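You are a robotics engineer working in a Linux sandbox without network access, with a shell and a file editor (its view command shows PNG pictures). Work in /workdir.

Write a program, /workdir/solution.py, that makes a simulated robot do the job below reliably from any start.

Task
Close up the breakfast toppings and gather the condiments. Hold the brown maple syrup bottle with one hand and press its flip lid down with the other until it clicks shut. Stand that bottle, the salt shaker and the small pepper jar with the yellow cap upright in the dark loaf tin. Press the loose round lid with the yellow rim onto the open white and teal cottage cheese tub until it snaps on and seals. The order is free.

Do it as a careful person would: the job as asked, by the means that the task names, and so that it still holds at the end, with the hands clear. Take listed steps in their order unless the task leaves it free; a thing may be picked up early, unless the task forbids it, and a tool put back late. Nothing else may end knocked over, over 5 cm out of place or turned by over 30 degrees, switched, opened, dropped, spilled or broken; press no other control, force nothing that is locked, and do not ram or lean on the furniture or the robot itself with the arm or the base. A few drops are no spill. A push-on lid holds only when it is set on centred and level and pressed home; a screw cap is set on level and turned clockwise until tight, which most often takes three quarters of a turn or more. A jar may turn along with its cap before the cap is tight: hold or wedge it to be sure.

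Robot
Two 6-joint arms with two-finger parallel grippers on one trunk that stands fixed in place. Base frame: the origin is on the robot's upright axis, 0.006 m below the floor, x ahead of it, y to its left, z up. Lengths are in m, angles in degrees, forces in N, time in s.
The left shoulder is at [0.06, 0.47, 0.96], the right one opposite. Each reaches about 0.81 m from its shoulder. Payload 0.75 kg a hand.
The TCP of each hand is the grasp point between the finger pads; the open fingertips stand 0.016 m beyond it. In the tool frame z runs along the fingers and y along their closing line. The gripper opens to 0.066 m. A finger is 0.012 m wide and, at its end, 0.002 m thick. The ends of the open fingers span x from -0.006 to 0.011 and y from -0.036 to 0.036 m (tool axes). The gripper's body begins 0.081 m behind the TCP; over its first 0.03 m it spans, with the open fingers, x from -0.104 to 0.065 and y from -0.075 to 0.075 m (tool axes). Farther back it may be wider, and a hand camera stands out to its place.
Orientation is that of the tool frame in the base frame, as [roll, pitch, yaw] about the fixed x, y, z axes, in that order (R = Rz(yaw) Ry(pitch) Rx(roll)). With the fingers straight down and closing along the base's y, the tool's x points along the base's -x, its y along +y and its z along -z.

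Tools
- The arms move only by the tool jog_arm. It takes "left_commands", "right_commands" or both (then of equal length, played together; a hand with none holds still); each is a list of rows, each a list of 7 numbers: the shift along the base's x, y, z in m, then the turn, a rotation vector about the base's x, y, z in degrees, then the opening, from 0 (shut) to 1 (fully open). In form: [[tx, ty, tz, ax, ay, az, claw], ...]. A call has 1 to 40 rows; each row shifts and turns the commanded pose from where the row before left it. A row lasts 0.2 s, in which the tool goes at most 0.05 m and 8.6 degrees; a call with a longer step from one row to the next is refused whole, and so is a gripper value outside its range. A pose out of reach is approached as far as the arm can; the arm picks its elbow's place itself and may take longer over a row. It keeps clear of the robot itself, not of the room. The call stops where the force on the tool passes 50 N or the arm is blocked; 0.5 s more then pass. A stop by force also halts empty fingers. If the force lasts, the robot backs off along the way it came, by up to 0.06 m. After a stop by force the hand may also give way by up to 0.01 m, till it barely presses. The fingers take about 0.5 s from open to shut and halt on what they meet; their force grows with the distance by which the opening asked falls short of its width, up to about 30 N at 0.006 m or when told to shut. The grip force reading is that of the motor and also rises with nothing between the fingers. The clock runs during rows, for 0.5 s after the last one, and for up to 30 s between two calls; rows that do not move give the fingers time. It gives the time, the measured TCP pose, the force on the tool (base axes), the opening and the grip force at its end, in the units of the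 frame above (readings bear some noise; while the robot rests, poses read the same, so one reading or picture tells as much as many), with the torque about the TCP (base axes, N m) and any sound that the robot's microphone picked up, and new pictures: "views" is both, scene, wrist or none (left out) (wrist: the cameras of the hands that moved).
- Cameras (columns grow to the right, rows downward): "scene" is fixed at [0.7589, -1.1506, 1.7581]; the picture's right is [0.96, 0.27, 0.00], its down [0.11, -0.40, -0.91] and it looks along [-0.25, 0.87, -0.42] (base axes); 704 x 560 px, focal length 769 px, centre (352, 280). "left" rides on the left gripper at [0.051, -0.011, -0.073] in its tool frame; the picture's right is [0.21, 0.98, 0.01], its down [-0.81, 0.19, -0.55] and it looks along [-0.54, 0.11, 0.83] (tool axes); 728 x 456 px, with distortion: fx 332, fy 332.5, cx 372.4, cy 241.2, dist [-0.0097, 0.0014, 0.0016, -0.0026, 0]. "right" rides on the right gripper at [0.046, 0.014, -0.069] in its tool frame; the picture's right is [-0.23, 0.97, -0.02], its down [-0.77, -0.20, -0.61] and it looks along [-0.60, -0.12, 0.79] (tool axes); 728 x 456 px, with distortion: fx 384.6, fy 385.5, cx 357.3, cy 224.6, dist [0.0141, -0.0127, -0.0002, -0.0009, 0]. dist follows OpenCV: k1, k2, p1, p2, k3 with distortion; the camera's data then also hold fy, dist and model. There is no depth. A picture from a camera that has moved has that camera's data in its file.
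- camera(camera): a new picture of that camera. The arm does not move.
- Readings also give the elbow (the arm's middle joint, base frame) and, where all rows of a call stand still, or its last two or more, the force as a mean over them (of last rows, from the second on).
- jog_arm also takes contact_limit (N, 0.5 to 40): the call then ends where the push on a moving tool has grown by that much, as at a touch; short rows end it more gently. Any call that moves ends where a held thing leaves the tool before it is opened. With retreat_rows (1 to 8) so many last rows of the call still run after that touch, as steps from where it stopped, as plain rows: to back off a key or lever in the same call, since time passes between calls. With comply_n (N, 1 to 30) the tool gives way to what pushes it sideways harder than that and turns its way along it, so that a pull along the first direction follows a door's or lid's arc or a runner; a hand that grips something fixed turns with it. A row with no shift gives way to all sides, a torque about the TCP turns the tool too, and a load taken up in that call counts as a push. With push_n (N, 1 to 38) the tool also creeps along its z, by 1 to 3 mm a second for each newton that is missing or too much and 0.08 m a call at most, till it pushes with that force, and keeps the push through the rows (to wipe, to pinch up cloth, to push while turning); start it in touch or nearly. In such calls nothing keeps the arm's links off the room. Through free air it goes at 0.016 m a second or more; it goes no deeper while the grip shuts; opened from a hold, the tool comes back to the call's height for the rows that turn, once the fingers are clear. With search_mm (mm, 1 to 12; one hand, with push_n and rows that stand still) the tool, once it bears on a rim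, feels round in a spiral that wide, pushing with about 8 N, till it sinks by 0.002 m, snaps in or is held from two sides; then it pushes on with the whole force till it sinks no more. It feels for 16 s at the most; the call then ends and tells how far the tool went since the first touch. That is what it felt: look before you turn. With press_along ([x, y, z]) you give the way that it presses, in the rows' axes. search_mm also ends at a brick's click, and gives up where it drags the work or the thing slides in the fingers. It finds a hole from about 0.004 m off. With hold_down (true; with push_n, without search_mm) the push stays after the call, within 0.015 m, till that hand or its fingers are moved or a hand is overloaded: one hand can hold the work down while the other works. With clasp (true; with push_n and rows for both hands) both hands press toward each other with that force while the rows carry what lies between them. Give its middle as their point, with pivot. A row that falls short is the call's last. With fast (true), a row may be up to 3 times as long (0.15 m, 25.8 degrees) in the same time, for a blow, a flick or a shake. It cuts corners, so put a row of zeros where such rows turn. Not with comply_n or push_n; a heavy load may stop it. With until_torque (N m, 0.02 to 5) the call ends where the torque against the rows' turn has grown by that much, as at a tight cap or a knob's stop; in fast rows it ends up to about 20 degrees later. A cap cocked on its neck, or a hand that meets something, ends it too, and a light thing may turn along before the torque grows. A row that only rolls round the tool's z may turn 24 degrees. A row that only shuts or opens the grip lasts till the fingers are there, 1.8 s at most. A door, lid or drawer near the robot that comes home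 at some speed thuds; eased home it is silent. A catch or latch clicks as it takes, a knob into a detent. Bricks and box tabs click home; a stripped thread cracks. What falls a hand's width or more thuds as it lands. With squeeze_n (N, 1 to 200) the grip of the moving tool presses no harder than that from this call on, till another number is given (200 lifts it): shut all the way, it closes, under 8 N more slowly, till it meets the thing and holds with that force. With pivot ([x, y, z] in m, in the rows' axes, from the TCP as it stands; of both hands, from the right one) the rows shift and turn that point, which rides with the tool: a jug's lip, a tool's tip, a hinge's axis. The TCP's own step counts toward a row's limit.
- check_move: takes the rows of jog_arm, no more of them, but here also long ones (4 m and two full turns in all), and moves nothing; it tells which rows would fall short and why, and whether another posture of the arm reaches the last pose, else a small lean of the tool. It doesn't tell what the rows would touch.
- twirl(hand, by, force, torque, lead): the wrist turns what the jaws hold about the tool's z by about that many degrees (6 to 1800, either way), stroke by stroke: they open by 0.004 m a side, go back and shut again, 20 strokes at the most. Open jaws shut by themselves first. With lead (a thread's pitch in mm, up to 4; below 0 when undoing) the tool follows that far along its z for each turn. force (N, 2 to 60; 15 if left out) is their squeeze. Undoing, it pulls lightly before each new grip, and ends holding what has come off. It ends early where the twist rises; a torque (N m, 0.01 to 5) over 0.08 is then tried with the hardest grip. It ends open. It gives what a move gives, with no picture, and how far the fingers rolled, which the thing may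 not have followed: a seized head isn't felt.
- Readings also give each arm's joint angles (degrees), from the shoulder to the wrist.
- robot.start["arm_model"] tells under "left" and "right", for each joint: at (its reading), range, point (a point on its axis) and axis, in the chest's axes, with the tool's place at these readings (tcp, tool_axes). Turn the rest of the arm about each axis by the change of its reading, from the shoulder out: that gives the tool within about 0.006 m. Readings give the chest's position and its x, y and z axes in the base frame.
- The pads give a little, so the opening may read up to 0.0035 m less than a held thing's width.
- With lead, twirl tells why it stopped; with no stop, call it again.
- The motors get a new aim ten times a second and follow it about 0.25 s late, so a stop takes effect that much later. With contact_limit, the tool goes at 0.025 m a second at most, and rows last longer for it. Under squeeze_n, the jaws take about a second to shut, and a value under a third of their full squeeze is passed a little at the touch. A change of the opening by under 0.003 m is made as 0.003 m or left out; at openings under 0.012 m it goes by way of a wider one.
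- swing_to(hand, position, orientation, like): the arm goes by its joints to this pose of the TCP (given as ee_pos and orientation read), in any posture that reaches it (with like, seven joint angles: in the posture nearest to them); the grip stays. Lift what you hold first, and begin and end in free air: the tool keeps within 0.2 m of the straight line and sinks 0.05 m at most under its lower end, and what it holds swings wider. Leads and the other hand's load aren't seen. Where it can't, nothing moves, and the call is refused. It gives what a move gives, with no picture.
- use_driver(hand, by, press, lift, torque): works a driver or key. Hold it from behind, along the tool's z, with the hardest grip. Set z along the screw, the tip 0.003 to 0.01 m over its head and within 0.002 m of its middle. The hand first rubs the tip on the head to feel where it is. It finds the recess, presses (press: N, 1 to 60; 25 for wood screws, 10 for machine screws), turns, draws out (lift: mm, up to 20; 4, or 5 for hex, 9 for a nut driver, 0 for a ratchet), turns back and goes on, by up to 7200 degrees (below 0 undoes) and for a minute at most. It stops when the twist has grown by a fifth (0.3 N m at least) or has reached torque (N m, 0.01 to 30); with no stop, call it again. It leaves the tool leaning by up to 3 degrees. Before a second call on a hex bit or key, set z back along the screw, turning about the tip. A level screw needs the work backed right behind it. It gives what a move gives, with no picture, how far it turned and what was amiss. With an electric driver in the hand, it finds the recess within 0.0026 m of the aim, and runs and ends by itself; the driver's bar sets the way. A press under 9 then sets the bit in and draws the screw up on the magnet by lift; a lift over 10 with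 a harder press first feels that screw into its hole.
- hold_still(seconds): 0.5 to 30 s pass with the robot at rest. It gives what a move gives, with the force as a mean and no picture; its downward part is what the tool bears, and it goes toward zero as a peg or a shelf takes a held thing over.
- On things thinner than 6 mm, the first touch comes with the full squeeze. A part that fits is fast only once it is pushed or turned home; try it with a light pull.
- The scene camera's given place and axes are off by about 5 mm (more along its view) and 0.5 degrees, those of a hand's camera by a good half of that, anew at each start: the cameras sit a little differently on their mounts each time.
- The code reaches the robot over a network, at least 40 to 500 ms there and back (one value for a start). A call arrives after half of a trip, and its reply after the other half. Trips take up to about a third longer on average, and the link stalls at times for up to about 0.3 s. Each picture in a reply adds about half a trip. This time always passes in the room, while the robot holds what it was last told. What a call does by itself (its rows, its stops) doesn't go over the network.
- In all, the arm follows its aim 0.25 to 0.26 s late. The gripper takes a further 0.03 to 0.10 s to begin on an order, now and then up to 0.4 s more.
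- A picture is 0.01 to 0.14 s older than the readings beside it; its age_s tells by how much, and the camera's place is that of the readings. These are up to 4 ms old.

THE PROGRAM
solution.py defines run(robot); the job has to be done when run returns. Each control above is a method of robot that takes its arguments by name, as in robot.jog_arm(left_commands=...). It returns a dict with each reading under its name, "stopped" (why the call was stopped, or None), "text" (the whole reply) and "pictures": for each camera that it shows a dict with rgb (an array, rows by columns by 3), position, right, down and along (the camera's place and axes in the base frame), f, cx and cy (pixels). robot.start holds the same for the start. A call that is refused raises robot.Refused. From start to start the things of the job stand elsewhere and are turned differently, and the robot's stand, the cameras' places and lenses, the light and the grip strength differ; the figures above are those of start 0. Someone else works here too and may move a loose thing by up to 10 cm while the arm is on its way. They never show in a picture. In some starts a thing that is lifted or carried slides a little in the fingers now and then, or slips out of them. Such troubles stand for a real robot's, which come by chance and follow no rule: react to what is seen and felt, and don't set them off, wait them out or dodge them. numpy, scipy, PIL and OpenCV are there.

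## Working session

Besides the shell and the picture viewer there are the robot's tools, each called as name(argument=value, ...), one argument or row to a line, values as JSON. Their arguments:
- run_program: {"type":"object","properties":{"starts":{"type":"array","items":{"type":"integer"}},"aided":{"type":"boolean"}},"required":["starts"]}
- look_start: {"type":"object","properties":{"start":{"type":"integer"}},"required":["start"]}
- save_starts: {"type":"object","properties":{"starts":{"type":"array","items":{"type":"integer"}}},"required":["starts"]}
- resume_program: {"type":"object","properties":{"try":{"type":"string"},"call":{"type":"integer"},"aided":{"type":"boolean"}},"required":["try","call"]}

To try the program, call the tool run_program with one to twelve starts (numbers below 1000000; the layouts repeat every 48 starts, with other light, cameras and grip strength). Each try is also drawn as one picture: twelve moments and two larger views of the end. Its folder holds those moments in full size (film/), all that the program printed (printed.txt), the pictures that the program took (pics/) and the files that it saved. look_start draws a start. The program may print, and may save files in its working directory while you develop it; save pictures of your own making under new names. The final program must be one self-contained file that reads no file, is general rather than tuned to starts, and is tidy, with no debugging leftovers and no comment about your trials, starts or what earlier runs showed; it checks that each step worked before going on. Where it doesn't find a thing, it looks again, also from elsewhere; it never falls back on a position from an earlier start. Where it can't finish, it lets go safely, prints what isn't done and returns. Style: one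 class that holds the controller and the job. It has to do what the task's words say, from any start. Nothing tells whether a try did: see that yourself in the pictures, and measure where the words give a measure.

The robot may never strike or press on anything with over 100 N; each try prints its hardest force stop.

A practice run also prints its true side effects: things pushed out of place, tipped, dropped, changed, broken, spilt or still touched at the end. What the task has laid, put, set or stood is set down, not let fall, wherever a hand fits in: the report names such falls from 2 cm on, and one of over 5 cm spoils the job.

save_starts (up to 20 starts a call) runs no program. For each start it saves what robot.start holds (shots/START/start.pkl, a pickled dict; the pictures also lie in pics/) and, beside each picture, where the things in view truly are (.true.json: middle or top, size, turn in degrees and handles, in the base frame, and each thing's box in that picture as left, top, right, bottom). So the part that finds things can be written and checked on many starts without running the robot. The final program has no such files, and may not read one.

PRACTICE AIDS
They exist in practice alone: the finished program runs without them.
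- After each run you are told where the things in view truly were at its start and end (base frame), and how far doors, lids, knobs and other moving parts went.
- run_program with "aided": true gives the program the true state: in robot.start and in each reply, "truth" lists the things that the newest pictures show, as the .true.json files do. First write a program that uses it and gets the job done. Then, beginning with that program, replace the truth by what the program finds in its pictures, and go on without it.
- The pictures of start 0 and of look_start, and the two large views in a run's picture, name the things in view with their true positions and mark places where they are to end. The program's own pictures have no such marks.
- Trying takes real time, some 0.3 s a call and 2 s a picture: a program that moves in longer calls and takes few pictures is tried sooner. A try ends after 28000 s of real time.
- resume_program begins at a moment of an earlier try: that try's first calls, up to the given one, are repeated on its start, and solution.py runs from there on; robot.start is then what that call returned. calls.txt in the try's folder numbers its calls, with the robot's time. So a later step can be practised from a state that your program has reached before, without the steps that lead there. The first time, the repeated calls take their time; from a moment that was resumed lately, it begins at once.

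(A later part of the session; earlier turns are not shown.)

```bash
cd /workdir/dev && cat parts/80_lid.py parts/90_job.py; cat rec.py exp.py build.py ed.py; cat ../runs/020_start12/solution.py | tail -60
```

```text
#CONSTANTS

# The lid is too wide for the fingers. It is slid over the counter's edge by OVERHANG and pinched there,
# with the lower finger BITE deep under it.
OVERHANG, BITE = 0.024, 0.018
#FUNCTIONS

def lower_tip_step(tip, axes, opening):
    """The tool's position, axes and opening that put the lower fingertip at a point."""
    return tip - FINGERTIP * axes[:, 2] + opening / 2 * np.sign(axes[2, 1]) * axes[:, 1], axes, opening


def tilt_step(lid, far_edge, yaw, lean, roll, tilt, slack, bite=BITE):
    """The step that has the lid's near edge between the fingers while it is tilted about its far edge."""
    radius, _, height = lid.size[0] * np.array(SIZES["lid"])
    axes, slant = tool_axes(yaw, lean * DEG, roll), (90 - lean - tilt) * DEG
    edge = far_edge + 2 * radius * (np.sin(tilt * DEG) * UP - np.cos(tilt * DEG) * heading(yaw))
    return lower_tip_step(edge + bite * axes[:, 2], axes, min((height + bite * np.sin(slant)) / np.cos(slant) + slack, OPENING))


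def pinch_steps(lid, yaw, lean, roll):
    """Steps that reach under the lid's overhanging edge, tilt it up and pinch it."""
    far_edge = lid.position + lid.size[0] * SIZES["lid"][0] * heading(yaw)
    position, axes, opening = tilt_step(lid, far_edge - 0.005 * heading(yaw), yaw, lean, roll, 0, 0.012)
    steps = [(position - back * axes[:, 2], axes, opening) for back in (0.06, 0.03, 0)]
    return steps + [tilt_step(lid, far_edge, yaw, min(lean + tilt / 2, 45), roll, tilt, -0.002)
                    for tilt in (0, 10, 20, 30, 40, 45)]


def laying_steps(lid, tub, yaw, roll, bite=BITE, aside=0.0):
    """Steps that hook the lid over the tub's far rim, lower it and draw the finger out from under it."""
    radius, ahead = lid.size[0] * SIZES["lid"][0], heading(yaw)
    top = tub.position + tub.size[2] * SIZES["tub"][2] * UP - aside * tool_axes(yaw, 0, roll)[:, 0]
    far_edge = top + (radius + 0.004) * ahead - 0.005 * UP
    steps = [tilt_step(lid, far_edge + shift, yaw, 70, roll, tilt, slack, bite) for shift, tilt, slack in (
        (0.04 * UP, 30, 0), (0, 30, 0), (-0.003 * ahead, 24, 0.002), (-0.003 * ahead, 16, 0.004), (-0.002 * ahead, 10, 0.008))]
    return steps + [lower_tip_step(top + (inset - radius) * ahead + rise * UP, tool_axes(yaw, lean * DEG, roll), 0.09 - lean / 1000)
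                    for lean, inset, rise in ((64, 0.012, 0.005), (60, 0.003, 0.004), (52, -0.002, 0.003),
                                              (42, -0.006, 0.002), (38, -0.02, 0.002))]

#BODY

    # ---------------------------------------------------------------- the tub's lid

    def steps_cost(self, hand, steps, touch, scale=0.008):
        path = self.trace(hand, (step[:2] for step in steps))
        if path is None:
            return np.inf
        return strain(path).max() + self.crowding(hand, path, [step[2] for step in steps], touch=touch, scale=scale).max()

    def take_steps(self, hand, steps, tolerance=None):
        for position, axes, self.opening[hand] in steps:
            self.line(hand, position, axes, 0.008, tolerance)

    def plan_touch(self, tips, touch, hands=HANDS):
        """The cheapest hand, with its steps, that leads the tips of its shut fingers through some points."""
        best = (np.inf, None, None)
        for hand, lean, turn, roll in product(hands, range(0, 61, 10), (-30, 0, 30), (-90, 0, 90)):
            axes = tool_axes(bearing(tips[0] - SHOULDER[hand][0]) + turn * DEG, lean * DEG, roll * DEG)
            steps = [(tip - FINGERTIP * axes[:, 2], axes, 0.0) for tip in tips]
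            cost = (lean / 35)**2 + abs(turn) / 200 + abs(roll) / 600
            if cost < best[0]:
                best = min(best, (cost + self.steps_cost(hand, steps, touch), hand, steps), key=first)
        return best

    def hover(self, name, tips):
        """Bring shut fingers over the first of some points on a thing. Gives the hand and its steps."""
        thing = self.things[name]
        _, hand, steps = self.plan_touch([tips[0] + 0.05 * UP, *tips], [name, "counter", "tub"])
        require(hand, f"the {name} is out of reach")
        self.park(OTHER[hand])
        self.opening[hand] = OPENING
        self.go(hand, self.trace(hand, [steps[0][:2]])[0])
        shift = self.confirm(name, hand).position - thing.position
        self.set_fingers(hand, 0)
        return hand, [(position + shift, axes, opening) for position, axes, opening in steps[1:]]

    def plan_laying(self, lid, hand, roll, *hold):
        options = []
        for yaw in np.arange(-120, 121, 10) * DEG:
            steps = laying_steps(lid, self.things["tub"], yaw, roll, *hold)
            options.append((self.steps_cost(hand, steps, ["tub"]), steps))
        return min(options, key=first)

    def plan_pinch(self):
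        """Where at the edge, by which hand and how the lid is best pinched."""
        lid, tub = self.things.pop("lid"), self.things["tub"]
        overhang = self.edge + lid.size[0] * SIZES["lid"][0] - lid.position @ self.inward
        spots = [(0, lid)] if OVERHANG - 0.005 < overhang < OVERHANG + 0.012 else []
        for aside in np.arange(-0.21, 0.22, 0.03):
            slide = (overhang - OVERHANG) * self.inward + aside * np.cross(UP, self.inward)
            way = [changed(lid, position=lid.position + part * slide) for part in np.linspace(0.15, 1, 8)]
            cost = max(squeeze(min(distance_to(other, skin(stop)).min() for other in self.things.values()))
                       + 3 * (on_map(self.clutter_gaps[0.04], skin(stop)) < 0).any() for stop in way)
            spots.append((2 + 6 * abs(aside) + cost, way[-1]))
        best = (np.inf, None, None, None)
        for hand, roll in product(HANDS, (-90 * DEG, 90 * DEG)):
            laying = self.plan_laying(lid, hand, roll)[0]
            for (cost, spot), turn, lean in product(spots, (0, -15, 15), (45, 38, 31, 25)):
                cost += laying + abs(turn) / 30 + ((45 - lean) / 12)**2
                if cost < best[0]:
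                    stance = (bearing(self.inward) + turn * DEG, lean, roll)
                    cost += self.steps_cost(hand, pinch_steps(spot, *stance), ["counter"])
                    best = min(best, (cost, hand, spot, stance), key=first)
        self.things["lid"] = lid
        return best

    def slide_lid(self, goal):
        """Draw the lid over the counter with a fingertip on its middle."""
        lid = self.things["lid"]
        hand, steps = self.hover("lid", [lid.position + 0.02 * UP, lid.position + 0.002 * UP, goal + 0.002 * UP])
        self.take_steps(hand, steps[:1], 0.002)
        path = self.straight_path(hand, self.posture(hand), *steps[1][:2], 0.006)
        for position in (steps[2][0], steps[2][0], steps[2][0], steps[2][0] + 0.04 * UP):
            path = path and path + (self.straight_path(hand, path[-1], position, step=0.008) or [])
        self.move(hand, path)
        self.things["lid"] = changed(lid, position=goal)
        self.locate("lid", hand)

    def lay_lid(self):
        """Slide the lid to the edge, or pinch it there and lay it on the tub."""
        cost, hand, spot, stance = self.plan_pinch()
        require(cost < 20, "there is no room to pinch the lid")
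        if spot is not self.things["lid"]:
            self.slide_lid(spot.position)
            return
        self.park(OTHER[hand])
        self.opening[hand] = OPENING
        self.go(hand, self.trace(hand, [pinch_steps(spot, *stance)[0][:2]])[0])
        lid = self.confirm("lid", hand)
        steps = pinch_steps(lid, *stance)
        self.take_steps(hand, steps[1:3], 0.0015)
        self.take_steps(hand, steps[3:])
        require(self.set_fingers(hand, 0) > 0.002, "the fingers missed the lid")
        del self.things["lid"]
        upper = np.sign(self.pose(hand)[1][2, 1])
        axes = rotation([-upper * 80 * DEG, 0, 0])
        self.load[hand] = changed(lid, axes=axes, position=np.array([0, -0.012 * upper, lid.size[0] * SIZES["lid"][0] - 0.009]))
        self.line(hand, self.pose(hand)[0] + 0.05 * UP)
        self.take_pictures([hand], True)
        _, steps = self.plan_laying(lid, hand, stance[2])
        self.go(hand, self.trace(hand, [steps[0][:2]])[0])
        tub = self.things["tub"]
        shift = self.confirm("tub", hand).position - tub.position
        steps = [(position + shift, axes, opening) for position, axes, opening in steps]
        self.take_steps(hand, [(*steps[1][:2], 0.0)], 0.001)
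        self.load[hand] = None
        self.things["lid"] = changed(lid, position=tub.position + (tub.size[2] * SIZES["tub"][2] - 0.005) * UP)
        for step in steps[2:]:
            self.take_pictures([hand])
            self.take_steps(hand, [step], 0.0015)
        self.inspect_lid(hand)

    def inspect_lid(self, hand):
        """Measure how the lid lies on the tub."""
        lid = self.things["lid"]
        views = [view for view in self.look_at(lid.position, 0.2, 3, hand) if view.camera == hand]
        self.things["lid"] = self.refine(lid, views, (0.006, 0.006, 0.003), (0.08, 0.08, 0), (0, 0), np.geomspace(0.004, 0.0007, 16))
        self.things["tub"] = self.fit_standing(self.things["tub"], views)

    def seal_tub(self):
        """Nudge the lid until it has dropped over the rim, or press it home if it has."""
        lid, tub = self.things["lid"], self.things["tub"]
        if np.linalg.norm(lid.axes[:2, 2]) > 2.5 * DEG:
            low_side = heading(bearing(lid.axes[:, 2]))
            edge = lid.position + lid.size[0] * SIZES["lid"][0] * (low_side - UP * np.linalg.norm(lid.axes[:2, 2]))
            way = max((lid.position - tub.position) @ low_side, 0.003) + 0.002
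            hand, steps = self.hover("lid", [edge + 0.015 * low_side - 0.002 * UP, edge + (0.003 - way) * low_side - 0.002 * UP])
            self.take_steps(hand, steps + steps[:1], 0.0015)
            self.inspect_lid(hand)
            return
        hand, steps = self.hover("lid", [lid.position + 0.016 * UP, lid.position + 0.007 * UP])
        self.take_steps(hand, steps[:1], 0.0015)
        self.take_steps(hand, steps[1:])
        self.sealed = self.press(hand)
        self.inspect_lid(hand)
#INIT
        self.sealed = False

    # ---------------------------------------------------------------- the job

    def take_stock(self):
        """Calibrate the arms and find the counter and all things, looking again where that is needed."""
        self.views = [self.make_view(*item) for item in self.robot.start["pictures"].items()]
        self.raise_hands()
        self.survey(0)
        if abs(bearing(self.inward)) > 15 * DEG:
            self.survey(bearing(self.inward))
        self.find_things()
        if min(thing.fit for thing in self.things.values()) < 0.25:
            self.survey(0.5 * bearing(self.inward) + 20 * DEG)
            self.find_things()
        self.map_obstacles()
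        for hand in HANDS:
            if sum(a.camera == b.camera == hand for a, b, _, _ in self.ties) < 6:
                foot = np.r_[SHOULDER[hand][0][:2], self.counter]
                self.views += self.look_at(foot + (self.edge + 0.1 - foot @ self.inward) * self.inward, 0.3, 7, hand)
                self.calibrate_anew()
                self.things = {name: self.fit_standing(changed(thing, position=np.r_[thing.position[:2], self.counter]), self.views)
                               for name, thing in self.things.items()}
"dev harness: records every call, logs to a file, keeps state for resumes"
import os
os.environ['OMP_NUM_THREADS']=os.environ['OPENBLAS_NUM_THREADS']='1'
import pickle,sys,time,traceback,numpy as np,cv2
from kin import named
cv2.setNumThreads(1)
np.set_printoptions(precision=4,suppress=True,linewidth=200,legacy='1.25')
LOG=None
def log(*a):
    global LOG
    if LOG is None: LOG=open('dev.txt','w')
    print(*a,file=LOG,flush=True)
class Rec:
    def __init__(s,robot):
        s._r=robot; s.start=robot.start; s.Refused=robot.Refused; s.L=[]; s.keep(robot.start); s.truth=named(robot.start.get('truth') or [])
    def keep(s,r):
        s.L.append({**r,'pictures':{c:{k:v for k,v in p.items() if k!='rgb'} for c,p in (r.get('pictures') or {}).items()}})
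    def __getattr__(s,n):
        f=getattr(s._r,n)
        def g(**kw):
            r=f(**kw); s.keep({**r,'call':(n,kw)}); new=named(r.get('truth') or [])
            hs=[h for h in('left','right') if h+'_commands' in kw or kw.get('hand')==h]
            x=[l for l in r['text'].split('\n') if not l.startswith(('left_','right_','chest','time','head pan','taken')) and 'joints allow' not in l]
            who=[f.name for f in traceback.extract_stack()[-8:-1] if f.name not in('run','<module>','follow','move','g','w')]
            if n!='camera': log(f'  #{len(s.L)-1}',r.get('time_s'),'/'.join(who[-3:]),*[f"{h[0]}{len(kw.get(h+'_commands',[]))} {r[h+'_ee_pos']} F{r[h+'_contact_force']} w{r[h+'_width']} {r[h+'_grasp_force']}" for h in hs],r['stopped'] or '',x or '')
            for k,t in new.items():
                o=s.truth.get(k)
                if o and 'centre' in t and k!='jarlid' and (abs(t['now']-o['now'])>2 if 'now' in t else np.abs(np.subtract(t['centre'],o['centre'])).max()>.0015 or abs(t.get('tilt',0)-o.get('tilt',0))>1):
                    log('      TRUE',k,t['centre'],'by',(np.subtract(t['centre'],o['centre'])*1e3).round(),'tilt',t.get('tilt'),'yaw',t.get('yaw'),t.get('now',''))
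            s.truth.update(new)
            return r
        return g
    def save(s): pickle.dump(s.L,open('log.pkl','wb'))
def dump(j,name=None):
    n=len(j.robot.L)-1
    d={k:v for k,v in vars(j).items() if k not in('robot','views','ties','reading') and not callable(v)}; pickle.dump(d,open(f'{name or "s%d"%n}.pkl','wb')); log('STATE at call',n,'cpu',round(time.process_time()))
def restore(j,path):
    vars(j).update(pickle.load(open(path,'rb')))
from rec import *
from job import *
K={'tub':'dairy tub','lid':'tublid','bottle':'maple flavor bottle','jar':'spice jar','salt':'salt shaker','tin':'loaf tin'}
def sg(g): return f'{g.hand[0]} h{g.height} l{g.lean/DEG:.0f} r{g.roll/DEG:.0f} c{g.cost:.1f} q{(g.path[1]/DEG).round()}'
def st(t): return f'{t.name} {t.position} yaw{bearing(t.axes[:,0])/DEG:.0f} tilt{np.arccos(min(1,t.axes[2,2]))/DEG:.1f} fit{t.fit:.2f}/{getattr(t,"usual",0):.2f} s{t.sight:.1f}'
class X(Job):
    def plan_carry(s,n,goals):
        r=super().plan_carry(n,goals); log('PLAN',n,round(r[0],1),sg(r[1]),'->',sg(r[2]),r[2].thing.position); return r
    def confirm(s,n,h):
        p=s.things[n].position; r=super().confirm(n,h); log('CONFIRM',st(r),'shift',((r.position-p)*1e3).round(1)); return r
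    def notice(s,v):
        r=super().notice(v)
        for n in r: log('NOTICED',st(s.things[n]))
        return r
    def locate(s,n,*a):
        p=s.things[n].position; r=super().locate(n,*a); log('LOCATED',st(s.things[n]),'shift',((s.things[n].position-p)*1e3).round(1)); return r
    def take_stock(s):
        super().take_stock(); log('counter',s.counter,'edge',s.edge,s.inward,{h:sum(a.camera==b.camera==h for a,b,_,_ in s.ties) for h in HANDS})
        for n,t in s.things.items(): log('FOUND',st(t),t.size,((t.position-s.robot.truth[K[n]]['centre'])[:2]*1e3).round() if K[n] in s.robot.truth else '',round(t.flap/DEG))
import glob,re
P=sorted(glob.glob('/workdir/dev/parts/*.py'))
head=open(P[0]).read(); sec={'CONSTANTS':'','FUNCTIONS':'','INIT':'','BODY':''}
for p in P[1:]:
    cur='BODY'
    for l in open(p):
        m=re.match(r'#(CONSTANTS|FUNCTIONS|INIT|BODY)\s*$',l)
        if m: cur=m.group(1)
        else: sec[cur]+=l
for k in ['CONSTANTS','FUNCTIONS','INIT']: head=head.replace('#'+k+'\n',sec[k])
src=head+sec['BODY']
src=re.sub(r'\n+(?=(def|class) )','\n\n\n',src)
open('/workdir/dev/job.py','w').write(src)
def sub(f,pairs):
    f='/workdir/dev/parts/'+f
    s=open(f).read()
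    for a,b in pairs:
        assert a in s,(f,a); s=s.replace(a,b)
    open(f,'w').write(s)
import sys,time
sys.path.insert(0,'/workdir/dev')
from exp import *
def run(robot):
    r=Rec(robot); j=X(r)
    try:
        j.take_stock()
        for n in ('salt','jar','bottle'):
            for k in range(5):
                dump(j)
                try: j.shut_bottle() if j.things[n].flap else j.carry(n,j.slots(n))
                except RuntimeError as e:
                    log('TROUBLE',e); print(e)
                    if 'moved' not in str(e): return
                if j.in_tin(j.things[n]): break
        dump(j)
    finally: r.save()
```

```bash
cd /workdir/dev && cat parts/40_things.py
```

```text
#CONSTANTS

# Colours as ranges of log brightness, log red/green and log green/blue, relative to the counter.
COLOURS = {None: ((0, 0, 0), (0, 0, 0)), "white": ((0.0, -0.18, -0.16), (2, 0.06, 0.02)),
           "dark": ((-1.1, -0.08, -0.16), (-0.27, 0.08, 0.03)),
           "yellow": ((-0.5, -0.02, 0.25), (2, 0.25, 3)), "orange": ((-0.6, 0.2, 0.35), (2, 0.6, 3)),
           "brown": ((-1.0, 0.08, 0.03), (0, 0.5, 1))}

# Shapes as rings from the foot up: height, half length and half width in mm, squareness, whether the
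# ring shows as an edge, and the colour from there to the next ring.
SHAPES = {
    "tin": ((2, 117, 52, 20, True, "dark"), (70, 130, 66, 20, False, None), (74, 134.7, 70, 16, True, None),
            (75.5, 126, 61.5, 24, True, "dark")),
    "bottle": ((2, 37, 23.5, 2.6, True, None), (45, 37.5, 23.5, 2.6, False, "brown"),
               (108, 38.8, 24.2, 2.6, False, "brown"), (157, 18.5, 18.5, 2, False, None),
               (164, 20, 20, 2, True, "orange"), (178, 20, 20, 2, True, "orange")),
    "tub": ((1, 38.5, 38.5, 2, True, None), (15, 40, 40, 2, False, "white"), (118, 48.3, 48.3, 2, True, "white")),
    "lid": ((1, 52.2, 52.2, 2, True, "yellow"), (9, 52, 52, 2, True, "yellow"), (8.2, 41.5, 41.5, 2, True, None),
            (8.2, 36.5, 36.5, 2, True, "white")),
    "jar": ((4, 22, 22, 2, True, None), (78, 22.8, 22.8, 2, False, None), (92, 21, 21, 2, True, "yellow"),
            (110.5, 20.3, 20.3, 2, True, "yellow")),
    "salt": ((3, 18, 18, 2, True, None), (57, 17.5, 17.5, 2, True, None), (74, 17.5, 17.5, 2, True, None),
             (85, 17.8, 17.8, 2, True, None), (92, 9, 9, 2, False, None)),
    "flap": ((-3, 20, 20, 2, True, "orange"), (3, 20, 20, 2, True, "orange"))}

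# Half length, half width and height of the things, which grow with the workplace: these are their
# sizes on a counter of the height FULL_SCALE.
SIZES = {"tin": (0.1347, 0.07, 0.0755), "bottle": (0.0388, 0.0248, 0.1793), "tub": (0.0483, 0.0483, 0.1178),
         "lid": (0.0528, 0.0528, 0.0103), "jar": (0.0232, 0.0232, 0.1115), "salt": (0.0227, 0.0227, 0.0948)}
FULL_SCALE = 0.928
HINGE = np.array([0, 0.0199, 0.1803])
#FUNCTIONS

@cache
def mesh(name):
    """Rings of points over a shape, with its normals and its directions round and up."""
    rings, circle = SHAPES[name], heading(np.arange(0.5, 40) * np.pi / 20)
    rings = ((rings[0][0], 1, 1, 2, False, rings[0][5]), *rings, (rings[-1][0], 1, 1, 2, False, None))
    loops = [(circle / np.linalg.norm(circle, power, axis=1)[:, None] * [x, y, 0] + z * UP) / 1000
             for z, x, y, power, _, _ in rings]
    rows = []
    for low, high, below, above in zip(loops, loops[1:], rings, rings[1:]):
        count = round(np.linalg.norm(high - low, axis=1).mean() / (0.004 + rings[1][1] / 12000))
        parts = [((step + 0.5) / count, False, below[5]) for step in range(count)]
        for part, crease, colour in parts + [(0, True, None)] * below[4] + [(1, True, None)] * above[4]:
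            points = low + part * (high - low)
            around = unit(np.roll(points, -1, 0) - np.roll(points, 1, 0))
            rows.append((points, np.cross(around, high - low), around, unit(high - low), crease, COLOURS[colour]))
    return [np.array(column) for column in zip(*rows)]


def outline(thing, eye):
    """What an eye sees of a thing, in the thing's own frame: edges with their directions, and spots
    with their colours."""
    points, normals, around, upward, crease, colour = mesh(thing.name)
    facing = (((eye - thing.position) @ thing.axes / thing.size - points) * normals).sum(2)
    onward = np.roll(facing, -1, 1)
    rim, front = (facing * onward < 0) & ~crease[:, None], (facing > 0) & crease[:, None]
    part = (facing[rim] / (facing[rim] - onward[rim]))[:, None]
    sides = points[rim] + part * (np.roll(points, -1, 1)[rim] - points[rim])
    creases, once = np.unique(points[front].round(5), axis=0, return_index=True)
    rows, columns = np.nonzero((facing > 0) & colour.any((1, 2))[:, None])
    chosen = np.linspace(0, len(rows) - 1, min(len(rows), 47)).astype(int)
    return (np.vstack([sides, creases]), np.vstack([upward[rim], around[front][once]]),
            points[rows[chosen], columns[chosen]], colour[rows[chosen]])


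def edge_layers(image):
    """Cosine and sine of twice the edges' direction, scaled by how much an edge stands out."""
    x, y = cv2.Scharr(image, -1, 1, 0, scale=1 / 32), cv2.Scharr(image, -1, 0, 1, scale=1 / 32)
    xx, yy, xy = (cv2.transform(both, np.ones((1, 3))) for both in (x * x, y * y, x * y))
    strength = 0.5 * (xx + yy) + blur(xx + yy, 2.5) + 0.03**2
    return blur(cv2.merge([(yy - xx) / strength, -2 * xy / strength]), 0.8)


def flap_pose(bottle, angle):
    """The middle and the axes of the bottle's flip lid when it stands open by an angle."""
    axes = bottle.axes @ rotation([-angle, 0, 0])
    return bottle.position + bottle.size[2] * (bottle.axes @ HINGE + axes @ [0, -0.0207, 0.0025]), axes


def changed(thing, **changes):
    return SimpleNamespace(**{**vars(thing), **changes})

#INIT
        self.things = {}
        self.random = np.random.default_rng(0)
#BODY

    # ---------------------------------------------------------------- finding things

    def rate(self, thing, views, grain, positions, frames):
        """How well poses near a thing's own fit the pictures, seen `grain` metres to a pixel.

        Gives for each pose the summed fit and how many views' worth of the thing was in sight.
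        """
        fit, sight = np.zeros((2, len(positions)))
        for view in views:
            limit = np.array(view.rgb.shape[1::-1])
            distance = np.linalg.norm(thing.position + 0.05 * UP - view.position)
            corners = project(view, thing.position + mesh(thing.name)[0][::3, ::10] * thing.size @ thing.axes.T)
            if (sample(view.free, corners / 4) > distance).mean() < 0.2:
                continue
            edges, directions, spots, colours = outline(thing, view.position)
            pixels = project(view, positions[:, None] + np.vstack([edges, spots]) @ frames.swapaxes(-1, -2))
            ends = project(view, thing.position + np.array([edges, edges + 0.001 * directions]) * thing.size @ thing.axes.T)
            slants = heading(2 * bearing(ends[1] - ends[0]))[:, :2]
            shrink = max(1.0, grain * view.lens[0, 0] / distance)
            low = np.clip(pixels.min(0).min(0) - 6 * shrink, 0, limit - 40).astype(int)
            high = np.clip(pixels.max(0).max(0) + 6 * shrink, low + 40, limit).astype(int)
            size = np.ceil((high - low) / shrink).astype(int)
            image = cv2.resize(view.rgb[low[1]:high[1], low[0]:high[0]], size, interpolation=cv2.INTER_AREA)
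            image = np.log((blur(image / self.grey[view.camera], 0.6) + 0.15) / 1.15)
            seen, count = sample(view.free, pixels / 4) > distance, len(edges)
            pixels = (pixels - low + 0.5) * size / (high - low) - 0.5
            along = (sample(edge_layers(image), pixels[:, :count]) * slants).sum(2)
            fit += (along * seen[:, :count]).mean(1)
            sight += seen[:, :count].mean(1)
            if len(spots):
                red, green, blue = cv2.split(sample(image, pixels[:, count:]))
                tint = np.array([(red + green + blue) / 3, red - green, green - blue])
                inside = np.minimum(tint - colours.T[:, :1], colours.T[:, 1:] - tint).min(0)
                fit += 0.15 * (np.clip(inside / 0.04, -1, 1) * seen[:, count:]).mean(1)
        return fit, sight

    def refine(self, thing, views, shift, turn, stretch, grains):
        """Improve a thing's pose and size by trying random changes of about the given sizes."""
        spread = np.r_[shift, turn, stretch]
        for grain in grains:
            changes = self.random.normal(size=(60, 8)) * spread
            changes = np.vstack([changes, -changes])
            turned = Rotation.from_rotvec(changes[:, 3:6]).as_matrix() @ thing.axes
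            fit, sight = self.rate(thing, views, grain, thing.position + changes[:, :3],
                                   turned * thing.size * np.exp(changes[:, None, [6, 6, 7]]))
            best = np.argsort(-fit)[:14]
            step = changes[best].mean(0)
            spread = 0.3 * spread + 0.7 * np.sqrt((changes[best]**2).mean(0))
            thing = changed(thing, position=thing.position + step[:3], axes=rotation(step[3:6]) @ thing.axes,
                            size=thing.size * np.exp(step[[6, 6, 7]]))
        return self.judge(thing, views)

    def judge(self, thing, views):
        fit, sight = self.rate(thing, views, 0.0015, thing.position[None], thing.axes * thing.size)
        return changed(thing, fit=fit[0] / (sight[0] + 0.2 * len(views)**0.5), sight=sight[0])

    def unhidden(self, views, thing):
        """The views with those parts struck out in which other things stand before a thing."""
        result = []
        for view in views:
            free = view.free.copy()
            for other in self.things.values():
                nearer = (np.linalg.norm((other.position - view.position)[:2])
                          < np.linalg.norm((thing.position - view.position)[:2]))
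                if (other.position[2] > thing.position[2] + 0.08 or nearer and other.name not in (thing.name, "tin", "lid")
                        and thing.position[2] < other.position[2] + 0.08):
                    pixels = project(view, other.position + mesh(other.name)[0] * other.size @ other.axes.T)
                    cv2.fillConvexPoly(free, cv2.convexHull(np.int32(pixels.reshape(-1, 2) / 4)), 0)
            result.append(changed(view, free=free))
        return result

    def search(self, thing, views, allowed, stretch=0.0):
        """The place among the allowed cells of the map where a standing thing fits the pictures best."""
        length, width, _ = SIZES[thing.name]
        grain = 0.002 + 0.045 * length
        spots = level_grid(MAP_LOW, MAP_HIGH, 1.7 * grain, thing.position[2])
        spots = spots[on_map(allowed, spots)]
        tiles = spots[:, :2] // (0.04 + 14 * grain)
        yaws = np.linspace(0, np.pi, max(1, round(2 * (length - width) / grain - 2)), endpoint=False)
        found = [self.judge(thing, views)]
        for tile in np.unique(tiles, axis=0):
            own, guesses = spots[(tiles == tile).all(1)], []
            for yaw in yaws:
                guess = changed(thing, position=own.mean(0), axes=rot_z(yaw) @ thing.axes)
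                fit, sight = self.rate(guess, views, grain, own, guess.axes * thing.size)
                fit /= sight + 1
                guesses.append(changed(guess, position=own[fit.argmax()], fit=fit.max()))
            found.append(max(guesses, key=lambda guess: guess.fit))
        found.sort(key=lambda guess: -guess.fit)
        found = [self.fit_standing(guess, views, stretch, True) for guess in found[:5] if guess.fit >= 0.6 * found[0].fit - 0.1]
        return max(found, key=lambda guess: guess.fit)

    def fit_standing(self, thing, views, stretch=0.0, turn=False):
        length, width, _ = SIZES[thing.name]
        return self.refine(thing, self.unhidden(views, thing), (0.004, 0.004, 0), (0, 0, 0.007 / length * (turn and length != width)),
                           (stretch, stretch), np.geomspace(0.002 + 0.03 * length, 0.001, 9))

    def find_flap(self, bottle, views):
        """The bottle turned so that its hinge is where the open flip lid shows, with that lid's angle."""
        def flap(turn, angle, grain):
            guess = changed(bottle, axes=rot_z(turn * DEG) @ bottle.axes, flap=angle * DEG)
            position, axes = flap_pose(guess, guess.flap)
            lid = changed(bottle, name="flap", position=position, axes=axes)
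            fit, sight = self.rate(lid, views, grain, position[None], axes * lid.size)
            return fit[0] / (sight[0] + 0.3), turn, angle, guess

        fit, turn, angle, _ = max(flap(turn, angle, 0.004) for turn in (0, 180) for angle in range(30, 151, 12))
        for step in (6, 3, 1.5):
            fit, turn, angle, best = max(flap(turn + a * step, angle + b * step, 0.0005 * step)
                                         for a, b in product((-1, 0, 1), repeat=2))
        return changed(best, flap_fit=fit)

    def find_things(self):
        """Search the map's taken cells within the arms' reach for all things of the job."""
        grid = level_grid(MAP_LOW, MAP_HIGH, CELL, self.counter)
        reach = np.min([np.linalg.norm((grid - SHOULDER[hand][0])[..., :2], axis=2) for hand in HANDS], 0)
        depth = CELL * ndimage.distance_transform_edt(ndimage.maximum_filter(self.clutter, 9))
        allowed = (reach < 0.78) & (grid @ self.inward > self.edge + 0.015) & (depth < 0.15)
        self.things = {}
        for name, (_, width, _) in SIZES.items():
            guess = SimpleNamespace(name=name, position=self.counter * UP, axes=np.eye(3),
                                    size=np.full(3, self.counter / FULL_SCALE))
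            thing = self.search(guess, self.views, allowed & (depth > max(0.8 * width - 0.02, 0)),
                                0.04 if name == "salt" else 0.01)
            self.things[name] = changed(thing, usual=thing.fit, flap=0)
            allowed &= np.linalg.norm(grid - thing.position, axis=2) > width + 0.01
        self.things["bottle"] = self.find_flap(self.things["bottle"], self.views)
```

```bash
cd /workdir/dev && cat parts/20_calib.py parts/30_map.py; cat off.py ov.py mont.py ft.py pl.py; ls ../runs | tail -30; ls ../runs/020_start3
```

```text
    # ---------------------------------------------------------------- pictures and calibration

    @property
    def counter(self):
        return USUAL_COUNTER + self.errors[-1]

    def joint_errors(self, hand, q, errors=None):
        """By how much the true joint angles exceed those that are read."""
        e = (self.errors if errors is None else errors)[UNKNOWNS[hand]]
        upper, fore = np.sin(q[1] + ELBOW_SET), np.sin(q[1] + q[2])
        wrist = fore * np.cos(q[3]) * np.cos(q[4]) + np.cos(q[1] + q[2]) * np.sin(q[4])
        return e[:6] + [0, e[6] * (upper + 0.6 * fore), e[7] * fore, 0, e[8] * wrist, 0]

    @staticmethod
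    def true_shoulder(hand, errors):
        e = errors[UNKNOWNS[hand]]
        return SHOULDER[hand][0] + e[9:12], rotation([e[12], e[13], 0])

    def camera_pose(self, view, errors):
        """Where a picture was truly taken from, given the calibration `errors`."""
        e = errors[UNKNOWNS[view.camera]]
        position, axes = view.told
        if view.camera != "scene":
            q = view.joints[view.camera]
            read_at, read_axes = forward(SHOULDER[view.camera], q)
            true_at, true_axes = forward(self.true_shoulder(view.camera, errors),
                                         q + self.joint_errors(view.camera, q, errors))
            turn = true_axes @ read_axes.T
            position, axes = true_at + turn @ (position - read_at), turn @ axes
        return position + axes @ e[-6:-3], axes @ rotation(e[-3:])

    def make_view(self, camera, picture):
        axes = np.array([picture["right"], picture["down"], picture["along"]]).T
        view = SimpleNamespace(
            camera=camera, rgb=np.ascontiguousarray(picture["rgb"], np.uint8),
            told=(np.array(picture["position"], float), Rotation.from_matrix(axes).as_matrix()),
            lens=np.array([[picture["f"], 0, picture["cx"] - 0.5],
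                           [0, picture.get("fy", picture["f"]), picture["cy"] - 0.5], [0, 0, 1]]),
            distortion=np.array(picture.get("dist", np.zeros(5)), float),
            joints={hand: self.joints(hand) for hand in HANDS},
            widths={hand: self.reading[hand + "_width"] for hand in HANDS})
        view.position, view.axes = self.camera_pose(view, self.errors)
        view.free = self.free_range(view)
        return view

    def free_range(self, view):
        """How far a picture sees before an arm is in the way, for every fourth row and column."""
        rows, columns = np.mgrid[0:view.rgb.shape[0]:4, 0:view.rgb.shape[1]:4]
        sights = rays(view, np.stack([columns, rows], -1)).astype(np.float32)
        free = np.full(len(sights), 9, np.float32)
        for hand, q in view.joints.items():
            for ball in self.arm_balls(hand, q + self.joint_errors(hand, q), view.widths[hand]):
                distance = np.linalg.norm(ball[:3] - view.position)
                if distance > 1.2 * ball[3]:
                    width = np.arcsin(1.15 * ball[3] / distance) + 1.2 * DEG
                    behind = sights @ (ball[:3] - view.position) > distance * np.cos(width)
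                    free[behind & (free > distance)] = distance
        return cv2.morphologyEx(free.reshape(rows.shape), cv2.MORPH_OPEN, np.ones((5, 5)))

    def find_speckles(self, view):
        """Feature points of a picture, found after it is redrawn as the counter from above."""
        if view.camera == "scene":
            step, low, high = 0.002, (0.19, -0.9), (1.0, 0.9)
        else:
            reach = np.clip(1.4 * (view.position[2] - self.counter), 0.25, 0.5)
            step, low, high = 0.0012, view.position[:2] - reach, view.position[:2] + reach
            low[0], high[0] = max(low[0], PLATFORM_FRONT - 0.3 * abs(self.inward[1])), max(high[0], 0.3)
        grid = level_grid(low, high, step, self.counter)
        grey = sample(cv2.cvtColor(view.rgb, cv2.COLOR_RGB2GRAY), project(view, grid))
        mask = cv2.erode(np.uint8((cv2.medianBlur(grey, 9) > 55) & (grid @ self.inward > self.edge)), np.ones((11, 11)))
        sift = cv2.SIFT_create(2000, contrastThreshold=0.012, enable_precise_upscale=True)
        points = list({point.pt: point for point in sift.detect(grey, mask)}.values())
        for point in points:
            point.angle = 0
        points, view.looks = sift.compute(grey, points) if points else ((), None)
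        view.spots = np.array([point.pt[::-1] for point in points]).reshape(-1, 2) * step + low
        spots = np.c_[view.spots, np.full(len(points), self.counter)]
        view.sights = unit(spots - view.position) @ view.axes

    def tie(self, view, earlier, slack):
        """Record the speckles that a picture shares with earlier ones."""
        self.find_speckles(view)
        for old in earlier:
            if min(len(view.spots), len(old.spots)) < 15:
                continue
            unlike = ((view.looks**2).sum(1)[:, None] + (old.looks**2).sum(1)
                      - 2 * view.looks @ old.looks.T)
            a, b = view.spots.astype(np.float32), old.spots.astype(np.float32)
            unlike[(a**2).sum(1)[:, None] + (b**2).sum(1) - 2 * a @ b.T > slack**2] = 1e6
            rows, best = np.arange(len(a)), unlike.argmin(1)
            least = unlike[rows, best]
            mutual = least <= unlike.min(0)[best]
            unlike[rows, best] = 1e6
            rows = rows[mutual & (least < 0.6 * unlike.min(1)) & (least < 80000)]
            if len(rows) < 15:
                continue
            _, fits = cv2.findHomography(a[rows], b[best[rows]], cv2.RANSAC, 0.0015)
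            rows = rows[fits.ravel() > 0]
            if len(rows) >= 15 and a[rows].std(0).max() > 0.025:
                rows = rows[np.linspace(0, len(rows) - 1, min(len(rows), 50)).astype(int)]
                self.ties.append((view, old, view.sights[rows], old.sights[best[rows]]))

    def calibrate(self, tolerances=(2, 1, 1)):
        """Find the errors that make tied speckles fall on the same spot of the counter."""
        count = len(SPREAD)
        for tolerance in tolerances:
            normal, gradient = np.diag(SPREAD**-2.0), self.errors / SPREAD**2
            for view in self.views:
                view.slopes = self.camera_slopes(view)
            for a, b, sights_a, sights_b in self.ties:
                miss, effects, spread = 0, 0, 0.0002**2 * np.eye(2)
                for sign, view, sights in ((1, a, sights_a), (-1, b, sights_b)):
                    ray = sights @ view.axes.T
                    spot = on_level(view.position, ray, self.counter)
                    arm, run = spot - view.position, ray[:, :2] / ray[:, 2:]
                    shift = np.concatenate([np.tile(np.eye(2), (len(ray), 1, 1)), -run[..., None]], 2)
                    slope = np.concatenate([shift, np.cross(arm[:, None], shift)], 2) @ view.slopes
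                    slope[..., -1] = run
                    miss, effects = miss + sign * spot[:, :2], effects + sign * slope
                    blur = 0.7 * np.linalg.norm(arm, axis=1) / view.lens[0, 0]
                    spread = spread + blur[:, None, None]**2 * shift @ shift.transpose(0, 2, 1)
                whiten = np.linalg.inv(np.linalg.cholesky(spread))
                miss = whiten @ miss[..., None]
                trust = (1 + (miss**2).sum(1, keepdims=True) / tolerance**2)**-0.5
                effects = (trust * whiten @ effects).reshape(-1, count)
                normal += effects.T @ effects
                gradient += effects.T @ (trust * miss).ravel()
            self.errors = self.errors - np.linalg.solve(normal, gradient)
            for view in self.views:
                view.position, view.axes = self.camera_pose(view, self.errors)
        self.shoulder = {hand: self.true_shoulder(hand, self.errors) for hand in HANDS}

    def camera_slopes(self, view):
        """How the shift and turn of a camera depend on each unknown of the calibration."""
        slopes, step = np.zeros((6, len(SPREAD))), 1e-5
        for index in range(len(SPREAD))[UNKNOWNS[view.camera]]:
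            errors = self.errors.copy()
            errors[index] += step
            position, axes = self.camera_pose(view, errors)
            turn = axes @ view.axes.T
            slopes[:, index] = np.r_[position - view.position, turn[2, 1], turn[0, 2], turn[1, 0]] / step
        return slopes

    def calibrate_anew(self):
        """Calibrate roughly, then tie the pictures again as they look with that correction."""
        for slack, tolerances in ((0.2, (100, 50, 20, 10, 5, 2)), (0.02, (3, 2, 1, 1, 1))):
            self.ties = []
            for number, view in enumerate(self.views):
                self.tie(view, self.views[:number], slack)
            self.calibrate(tolerances)
        for view in self.views:
            view.free = self.free_range(view)

    def take_pictures(self, hands, scene=False):
        self.follow({hand: [] for hand in hands}, views="both" if scene else "wrist")
        return [self.make_view(*item) for item in self.reading["pictures"].items()]

    def survey(self, aside):
        """Picture the counter from above, with both arms sweeping round the bearing `aside`."""
        for number, pair in enumerate(zip(SURVEY, SURVEY[::-1])):
            paths = {}
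            for hand, (angle, radius, turn, lean, roll) in zip(HANDS, pair):
                side = SIDE[hand] * DEG
                position = SHOULDER[hand][0] + radius * heading(aside + angle * side)
                position[2] = SURVEY_HEIGHT
                axes = tool_axes(aside + (angle + turn) * side, lean * DEG, roll * side)
                paths[hand] = self.joint_path(hand, self.posture(hand), inverse(SHOULDER[hand], position, axes))
            self.follow(paths)
            self.views += self.take_pictures(HANDS, scene=number in (0, len(SURVEY) - 1))
        self.calibrate_anew()
        self.map_counter()

    def raise_hands(self):
        rise = {}
        for hand in HANDS:
            q, position = self.posture(hand), self.pose(hand)[0]
            self.opening[hand] = OPENING
            rise[hand] = (self.straight_path(hand, q, position + 0.05 * UP)
                          or self.joint_path(hand, q, q - [0, 8 * DEG, 0, 0, 0, 0]))
        self.follow(rise)
#CONSTANTS

# Survey poses of the left hand: bearing and distance from its shoulder, then turn, lean and roll.
SURVEY = ((-60, 0.3, 0, 30, -100), (-45, 0.3, -60, 30, -100), (-30, 0.2, 0, 30, -100),
          (-10, 0.4, 55, 42, -50), (-15, 0.3, 0, 15, 50), (-50, 0.52, 0, 42, 155), (0, 0.2, 0, 30, 100),
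          (45, 0.3, 0, 45, 150), (60, 0.4, 0, 30, 100), (45, 0.2, 0, 15, 50))
SURVEY_HEIGHT = 1.25
#CONSTANTS

# The map of the counter: its corners and the size of a cell. Things that are no part of the job
# are taken to be at most as high as CLUTTER_HEIGHT.
MAP_LOW, MAP_HIGH, CELL, CLUTTER_HEIGHT = np.array([-0.05, -1.15]), np.array([0.9, 1.15]), 0.0025, 0.09
#FUNCTIONS

def blur(image, width):
    return cv2.GaussianBlur(image, (0, 0), width)


def on_map(layer, points):
    """A layer of the counter's map at any number of points."""
    cells = np.rint((points[..., :2] - MAP_LOW) / CELL).astype(int)
    return layer[cells[..., 0].clip(0, layer.shape[0] - 1), cells[..., 1].clip(0, layer.shape[1] - 1)]

#INIT
        self.grey = {}
        self.clutter = None
        self.inward, self.edge = heading(0.0), PLATFORM_FRONT
#BODY

    # ---------------------------------------------------------------- the counter

    def find_bare(self, views, grid):
        """For each view, the cells of the map in which it sees the bare counter.

        Those have the counter's colour, and speckles that lie alike in a view from elsewhere.
        """
        layers, window = [], (9, 9)
        for view in views:
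            pixels, sight = project(view, grid), unit(grid - view.position).astype(np.float32)
            seen = (sample(view.free, pixels / 4) > 8) & (sight[..., 2] < -0.3)
            colour = sample(blur(view.rgb.astype(np.float32), 0.6), pixels)
            light = np.log(colour.mean(2) + 20)
            slope = np.array(np.gradient(blur(light, 0.7) - blur(light, 2.5)))
            slope *= seen / np.sqrt((slope**2).sum(0) + 0.003**2)
            layers.append(SimpleNamespace(seen=seen, slope=slope, run=sight[..., :2] / sight[..., 2:],
                                          colour=cv2.medianBlur(colour, 5), likeness=0 * light))
        for a, b in combinations(layers, 2):
            if (a.seen & b.seen).sum() > 500:
                xx, yy = (cv2.blur(both, window) for both in a.slope * b.slope)
                xy = cv2.blur(a.slope[0] * b.slope[1] + a.slope[1] * b.slope[0], window)
                likeness = (xx + yy - cv2.magnitude(xx - yy, xy)) * (cv2.magnitude(*cv2.split(a.run - b.run)) > 0.2)
                a.likeness, b.likeness = np.maximum(a.likeness, likeness), np.maximum(b.likeness, likeness)
        for camera in UNKNOWNS:
            colours = np.vstack([layer.colour[layer.likeness > 0.6]
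                                 for view, layer in zip(views, layers) if view.camera == camera])
            self.grey[camera] = np.median(colours, 0) if len(colours) > 500 else np.full(3, 140, np.float32)
        bare = []
        for view, layer in zip(views, layers):
            tint = layer.colour / self.grey[view.camera]
            fits = ((blur(layer.likeness, 1.5) > 0.38) & (np.ptp(tint, axis=2) < 0.2)
                    & (np.abs(tint.mean(2) - 0.95) < 0.45))
            bare.append(cv2.morphologyEx(fits.astype(np.uint8), cv2.MORPH_OPEN, np.ones((7, 7))))
        return bare

    def map_counter(self):
        """Find how high things may stand in each cell of the map, and the counter's front edge."""
        grid = level_grid(MAP_LOW, MAP_HIGH, CELL, self.counter)
        bare = self.find_bare(self.views, grid)
        heights = np.full(grid[::2, ::2].shape[:2], CLUTTER_HEIGHT, np.float32)
        for height in np.arange(CLUTTER_HEIGHT - 0.015, -0.001, -0.015):
            points = grid[::2, ::2] + height * UP
            heights[sum(on_map(own, on_level(view.position, points - view.position, self.counter))
                        for view, own in zip(self.views, bare)) > 1] = max(height, 0)
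        self.clutter = cv2.resize(cv2.medianBlur(heights, 3), grid.shape[1::-1], interpolation=cv2.INTER_NEAREST)
        self.find_edge(grid)

    def find_edge(self, grid):
        """Find the front edge roughly as the border of the bare cells, then as a step to the dark."""
        labels, _ = ndimage.label(ndimage.binary_opening(self.clutter < 0.001, np.ones((9, 9))))
        spots = grid[labels == np.bincount(labels[labels > 0]).argmax()][::7]
        angles = np.arange(-60, 61) * DEG
        depths = spots @ heading(angles).T
        edges = np.percentile(depths, 0.5, axis=0)
        best = (depths < edges + 0.03).sum(0).argmax()
        angle, edge = angles[best], edges[best]
        middle = spots[depths[:, best] < edge + 0.01].mean(0)
        for reach in (1, 0.2):
            turns, shifts = (part.ravel() * reach for part in np.mgrid[-1:1:21j, -1:1:21j])
            inward = heading(angle + 2.5 * DEG * turns)[:, None]
            centres = middle + 0.025 * shifts[:, None, None] * inward
            points = centres + np.cross(UP, inward) * np.linspace(-0.7, 0.7, 140)[:, None]
            step = np.zeros(len(points))
            for view in self.views:
                if (view.position - middle) @ heading(angle) > 0:
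                    light = np.minimum(view.rgb[..., 1] / self.grey[view.camera][1], 0.9).astype(np.float32)
                    inner, outer = (sample(light, project(view, points + side * (0.001 + 0.002 * reach) * inward))
                                    for side in (1, -1))
                    step += ((inner - outer) * (inner * outer > 0)).sum(1)
            middle, angle = centres[step.argmax(), 0], bearing(inward[step.argmax(), 0])
        self.inward = heading(angle)
        self.edge = middle @ self.inward
"offline: rebuild a job from the survey of a recorded run"
import glob,os,pickle,time,sys
from job import *
from kin import named
from mont import mont
np.set_printoptions(precision=4,suppress=True,linewidth=200)
def surveys():
    d={}
    for p in sorted(glob.glob('/workdir/runs/*/log.pkl')):
        n,s=p.split('/')[-2].split('_start')
        if int(n)>=18 and 'survey' in open(p.replace('log.pkl','dev.txt')).read(3000): d.setdefault(int(s),p)
    return dict(sorted(d.items()))
def rebuild(s,fresh=False):
    p=surveys()[s] if isinstance(s,int) else f'/workdir/runs/{s}/log.pkl'
    L=pickle.load(open(p,'rb')); j=Job(SimpleNamespace(start=L[0])); T={}
    for r in L[:22]:
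        j.reading=r; T.update(named(r.get('truth') or []))
        j.views+=[j.make_view(*item) for item in r.get("pictures",{}).items()]
    c=p.replace('log.pkl','cal.npy')
    if fresh or not os.path.exists(c): j.calibrate_anew(); np.save(c,j.errors)
    else:
        j.errors=np.load(c)
        for v in j.views: v.position,v.axes=j.camera_pose(v,j.errors)
        j.shoulder={h:j.true_shoulder(h,j.errors) for h in HANDS}
    for v in j.views: v.free=j.free_range(v)
    c=p.replace("log.pkl","map.pkl")
    if fresh or not os.path.exists(c): j.map_counter(); pickle.dump((j.grey,j.clutter,j.inward,j.edge),open(c,"wb"))
    j.grey,j.clutter,j.inward,j.edge=pickle.load(open(c,"rb"))
    return j,T
if __name__=='__main__':
    for s in [int(a) for a in sys.argv[1:]] or surveys():
        t=time.time(); j,T=rebuild(s,True)
        n={c:sum(c in(a.camera,b.camera) for a,b,*_ in j.ties) for c in UNKNOWNS}
        print(s,'dz %.1f'%((j.counter-T['dairy tub']['foot_top_z'][0])*1e3),n,(j.errors[:6]/DEG).round(1),(j.errors[20:26]/DEG).round(1),'%.0fs'%(time.time()-t),flush=True)
def found(s,fresh=False):
    j,T=rebuild(s); c=surveys()[s].replace('log.pkl','things.pkl')
    if fresh or not os.path.exists(c): j.find_things(); pickle.dump(j.things,open(c,'wb'))
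    j.things=pickle.load(open(c,'rb')); return j,T
from off import *
K={'tub':'dairy tub','lid':'tublid','bottle':'maple flavor bottle','jar':'spice jar','salt':'salt shaker','tin':'loaf tin'}
def true_thing(j,T,n):
    t=T[K[n]]; return SimpleNamespace(name=n,position=np.r_[t['centre'][:2],j.counter],axes=rot_z(t['yaw']*DEG),size=np.full(3,j.counter/.928))
def overlay(th,v,W=260,extra=()):
    P=project(v,th.position+mesh(th.name)[0].reshape(-1,3)*th.size@th.axes.T); lo=P.min(0); hi=P.max(0); w=min((hi-lo).max()*1.25,800); lo=(lo+hi)/2-w/2
    im=cv2.warpAffine(v.rgb,np.array([[w/W,0,lo[0]],[0,w/W,lo[1]]]),(W,W),flags=cv2.WARP_INVERSE_MAP|cv2.INTER_CUBIC)
    for t in (th,*extra):
        e=outline(t,v.position)[0]
        for p in (project(v,t.position+e*t.size@t.axes.T)-lo)*W/w: cv2.circle(im,(int(p[0]*16),int(p[1]*16)),12,(255,0,0),-1,cv2.LINE_AA,4)
    return im
def seen(th,v):
    return (sample(v.free,project(v,th.position+mesh(th.name)[0]*th.size@th.axes.T)/4)>8).mean()
if __name__=='__main__':
  ims=[]
  J=[rebuild(s) for s in (3,13,37)]
  for n in K:
    for j,T in J:
        t0=time.time(); t=true_thing(j,T,n); th=j.refine(t,j.views,(.004,.004,0),(0,0,.05*(n in('tin','bottle'))),(.02,.02),[.003]*3+[.0015]*3+[.001]*4)
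        print(n,((th.position-t.position)*1e3).round(1),round(bearing(th.axes[:,0]@t.axes)/DEG,1),th.size/t.size,np.array(T[K[n]]['size'])/t.size,round(th.fit,2),round(th.sight,1),round(time.time()-t0,1))
        V=sorted([v for v in j.views if seen(th,v)>.85 and v.camera!='scene'],key=lambda v:-np.hypot(*unit(th.position-v.position)[:2])/np.linalg.norm(th.position-v.position))
        ims+=[overlay(th,v,300) for v in V[:1]]
  mont(ims,6)
import sys,pickle,cv2,numpy as np
def mont(ims,cols,out='/tmp/m.png',scale=1.):
    ims=[cv2.resize(i,None,fx=scale,fy=scale,interpolation=cv2.INTER_AREA if scale<1 else cv2.INTER_CUBIC) for i in ims]
    ims=[np.dstack([i]*3) if i.ndim==2 else i for i in ims]
    H=max(i.shape[0] for i in ims); W=max(i.shape[1] for i in ims)
    rows=(len(ims)+cols-1)//cols; M=np.zeros((rows*H,cols*W,3),np.uint8)
    for k,i in enumerate(ims): M[k//cols*H:k//cols*H+i.shape[0],k%cols*W:k%cols*W+i.shape[1]]=i
    cv2.imwrite(out,M[:,:,::-1])
if __name__=='__main__':
    L=pickle.load(open(f'/workdir/runs/{sys.argv[1]}/log.pkl','rb')); cams=sys.argv[2].split(','); a,b=int(sys.argv[3]),int(sys.argv[4])
    ims=[]
    for i,r in enumerate(L):
        for c in cams:
            if a<=i<=b and c in r.get('pictures',{}):
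                im=np.ascontiguousarray(r['pictures'][c]['rgb']).copy(); cv2.putText(im,f'{i}{c[0]}',(5,30),0,1,(255,0,0),2); ims.append(im)
    mont(ims,int(sys.argv[5]),scale=float(sys.argv[6]))
from ov import *
cv2.setNumThreads(1)
for s in map(int,sys.argv[1:]):
    j,T=rebuild(s); t0=time.time()
    F={}; f0=j.fit_standing
    def fs(*a):
        r=f0(*a); F.setdefault(r.name,[]).append(r); return r
    j.fit_standing=fs
    j.find_things(); o=f'{s} {time.time()-t0:.0f}s'
    for n,th in j.things.items():
        t=true_thing(j,T,n); sec=max([r.fit for r in F[n] if np.linalg.norm(r.position-th.position)>.02]+[0])
        o+=f' |{n} {((th.position-t.position)[:2]*1e3).round().astype(int)} {th.fit:.2f}/{sec:.2f} s{th.sight:.0f}'+(f' y{bearing(th.axes[:,0]@t.axes)/DEG:.0f}' if n in('tin','bottle') else '')
    b=j.things['bottle']; print(o,'flap',round(b.flap/DEG-T['maple flavor bottle flip lid']['now']),round(b.flap_fit,2),flush=True)
from off import *
cv2.setNumThreads(1)
for s in map(int,sys.argv[1:]):
    j,T=found(s); j.map_obstacles(); o=[f'{s}']
    for n in ('salt','jar','bottle'):
        j.things[n].flap=0; j.things[n]=j.plan_carry(n,j.slots(n))[2].thing
    t=time.time(); c,h,spot,st=j.plan_pinch(); tub=j.things['tub']; top=tub.position+.12*tub.size[2]*UP
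    pr=j.plan_touch([top+.05*UP,top],['tub'])
    print(s,round(c,1),h,h and (spot.position-j.things['lid'].position).round(3),h and (round(st[0]/DEG),st[1],round(st[2]/DEG)),'lay',h and round(j.plan_laying(spot,h,st[2])[0],1),'press',round(pr[0],1),pr[1],round(np.arccos(-pr[2][0][1][2,2])/DEG),round(time.time()-t),flush=True)
005_start6
006_start1
007_start1
008_start1
009_start1
010_start1
011_start1
012_start1
013_start1
014_start1
015_start1
016_start1
017_start1
018_start13
018_start36
019_start0
019_start12
019_start22
019_start3
019_start30
019_start33
019_start37
019_start46
019_start6
019_start9
020_start12
020_start22
020_start3
020_start36
021_start12
calls.txt
dev.txt
film
film.png
log.pkl
pics
printed.txt
s21.pkl
solution.py
```

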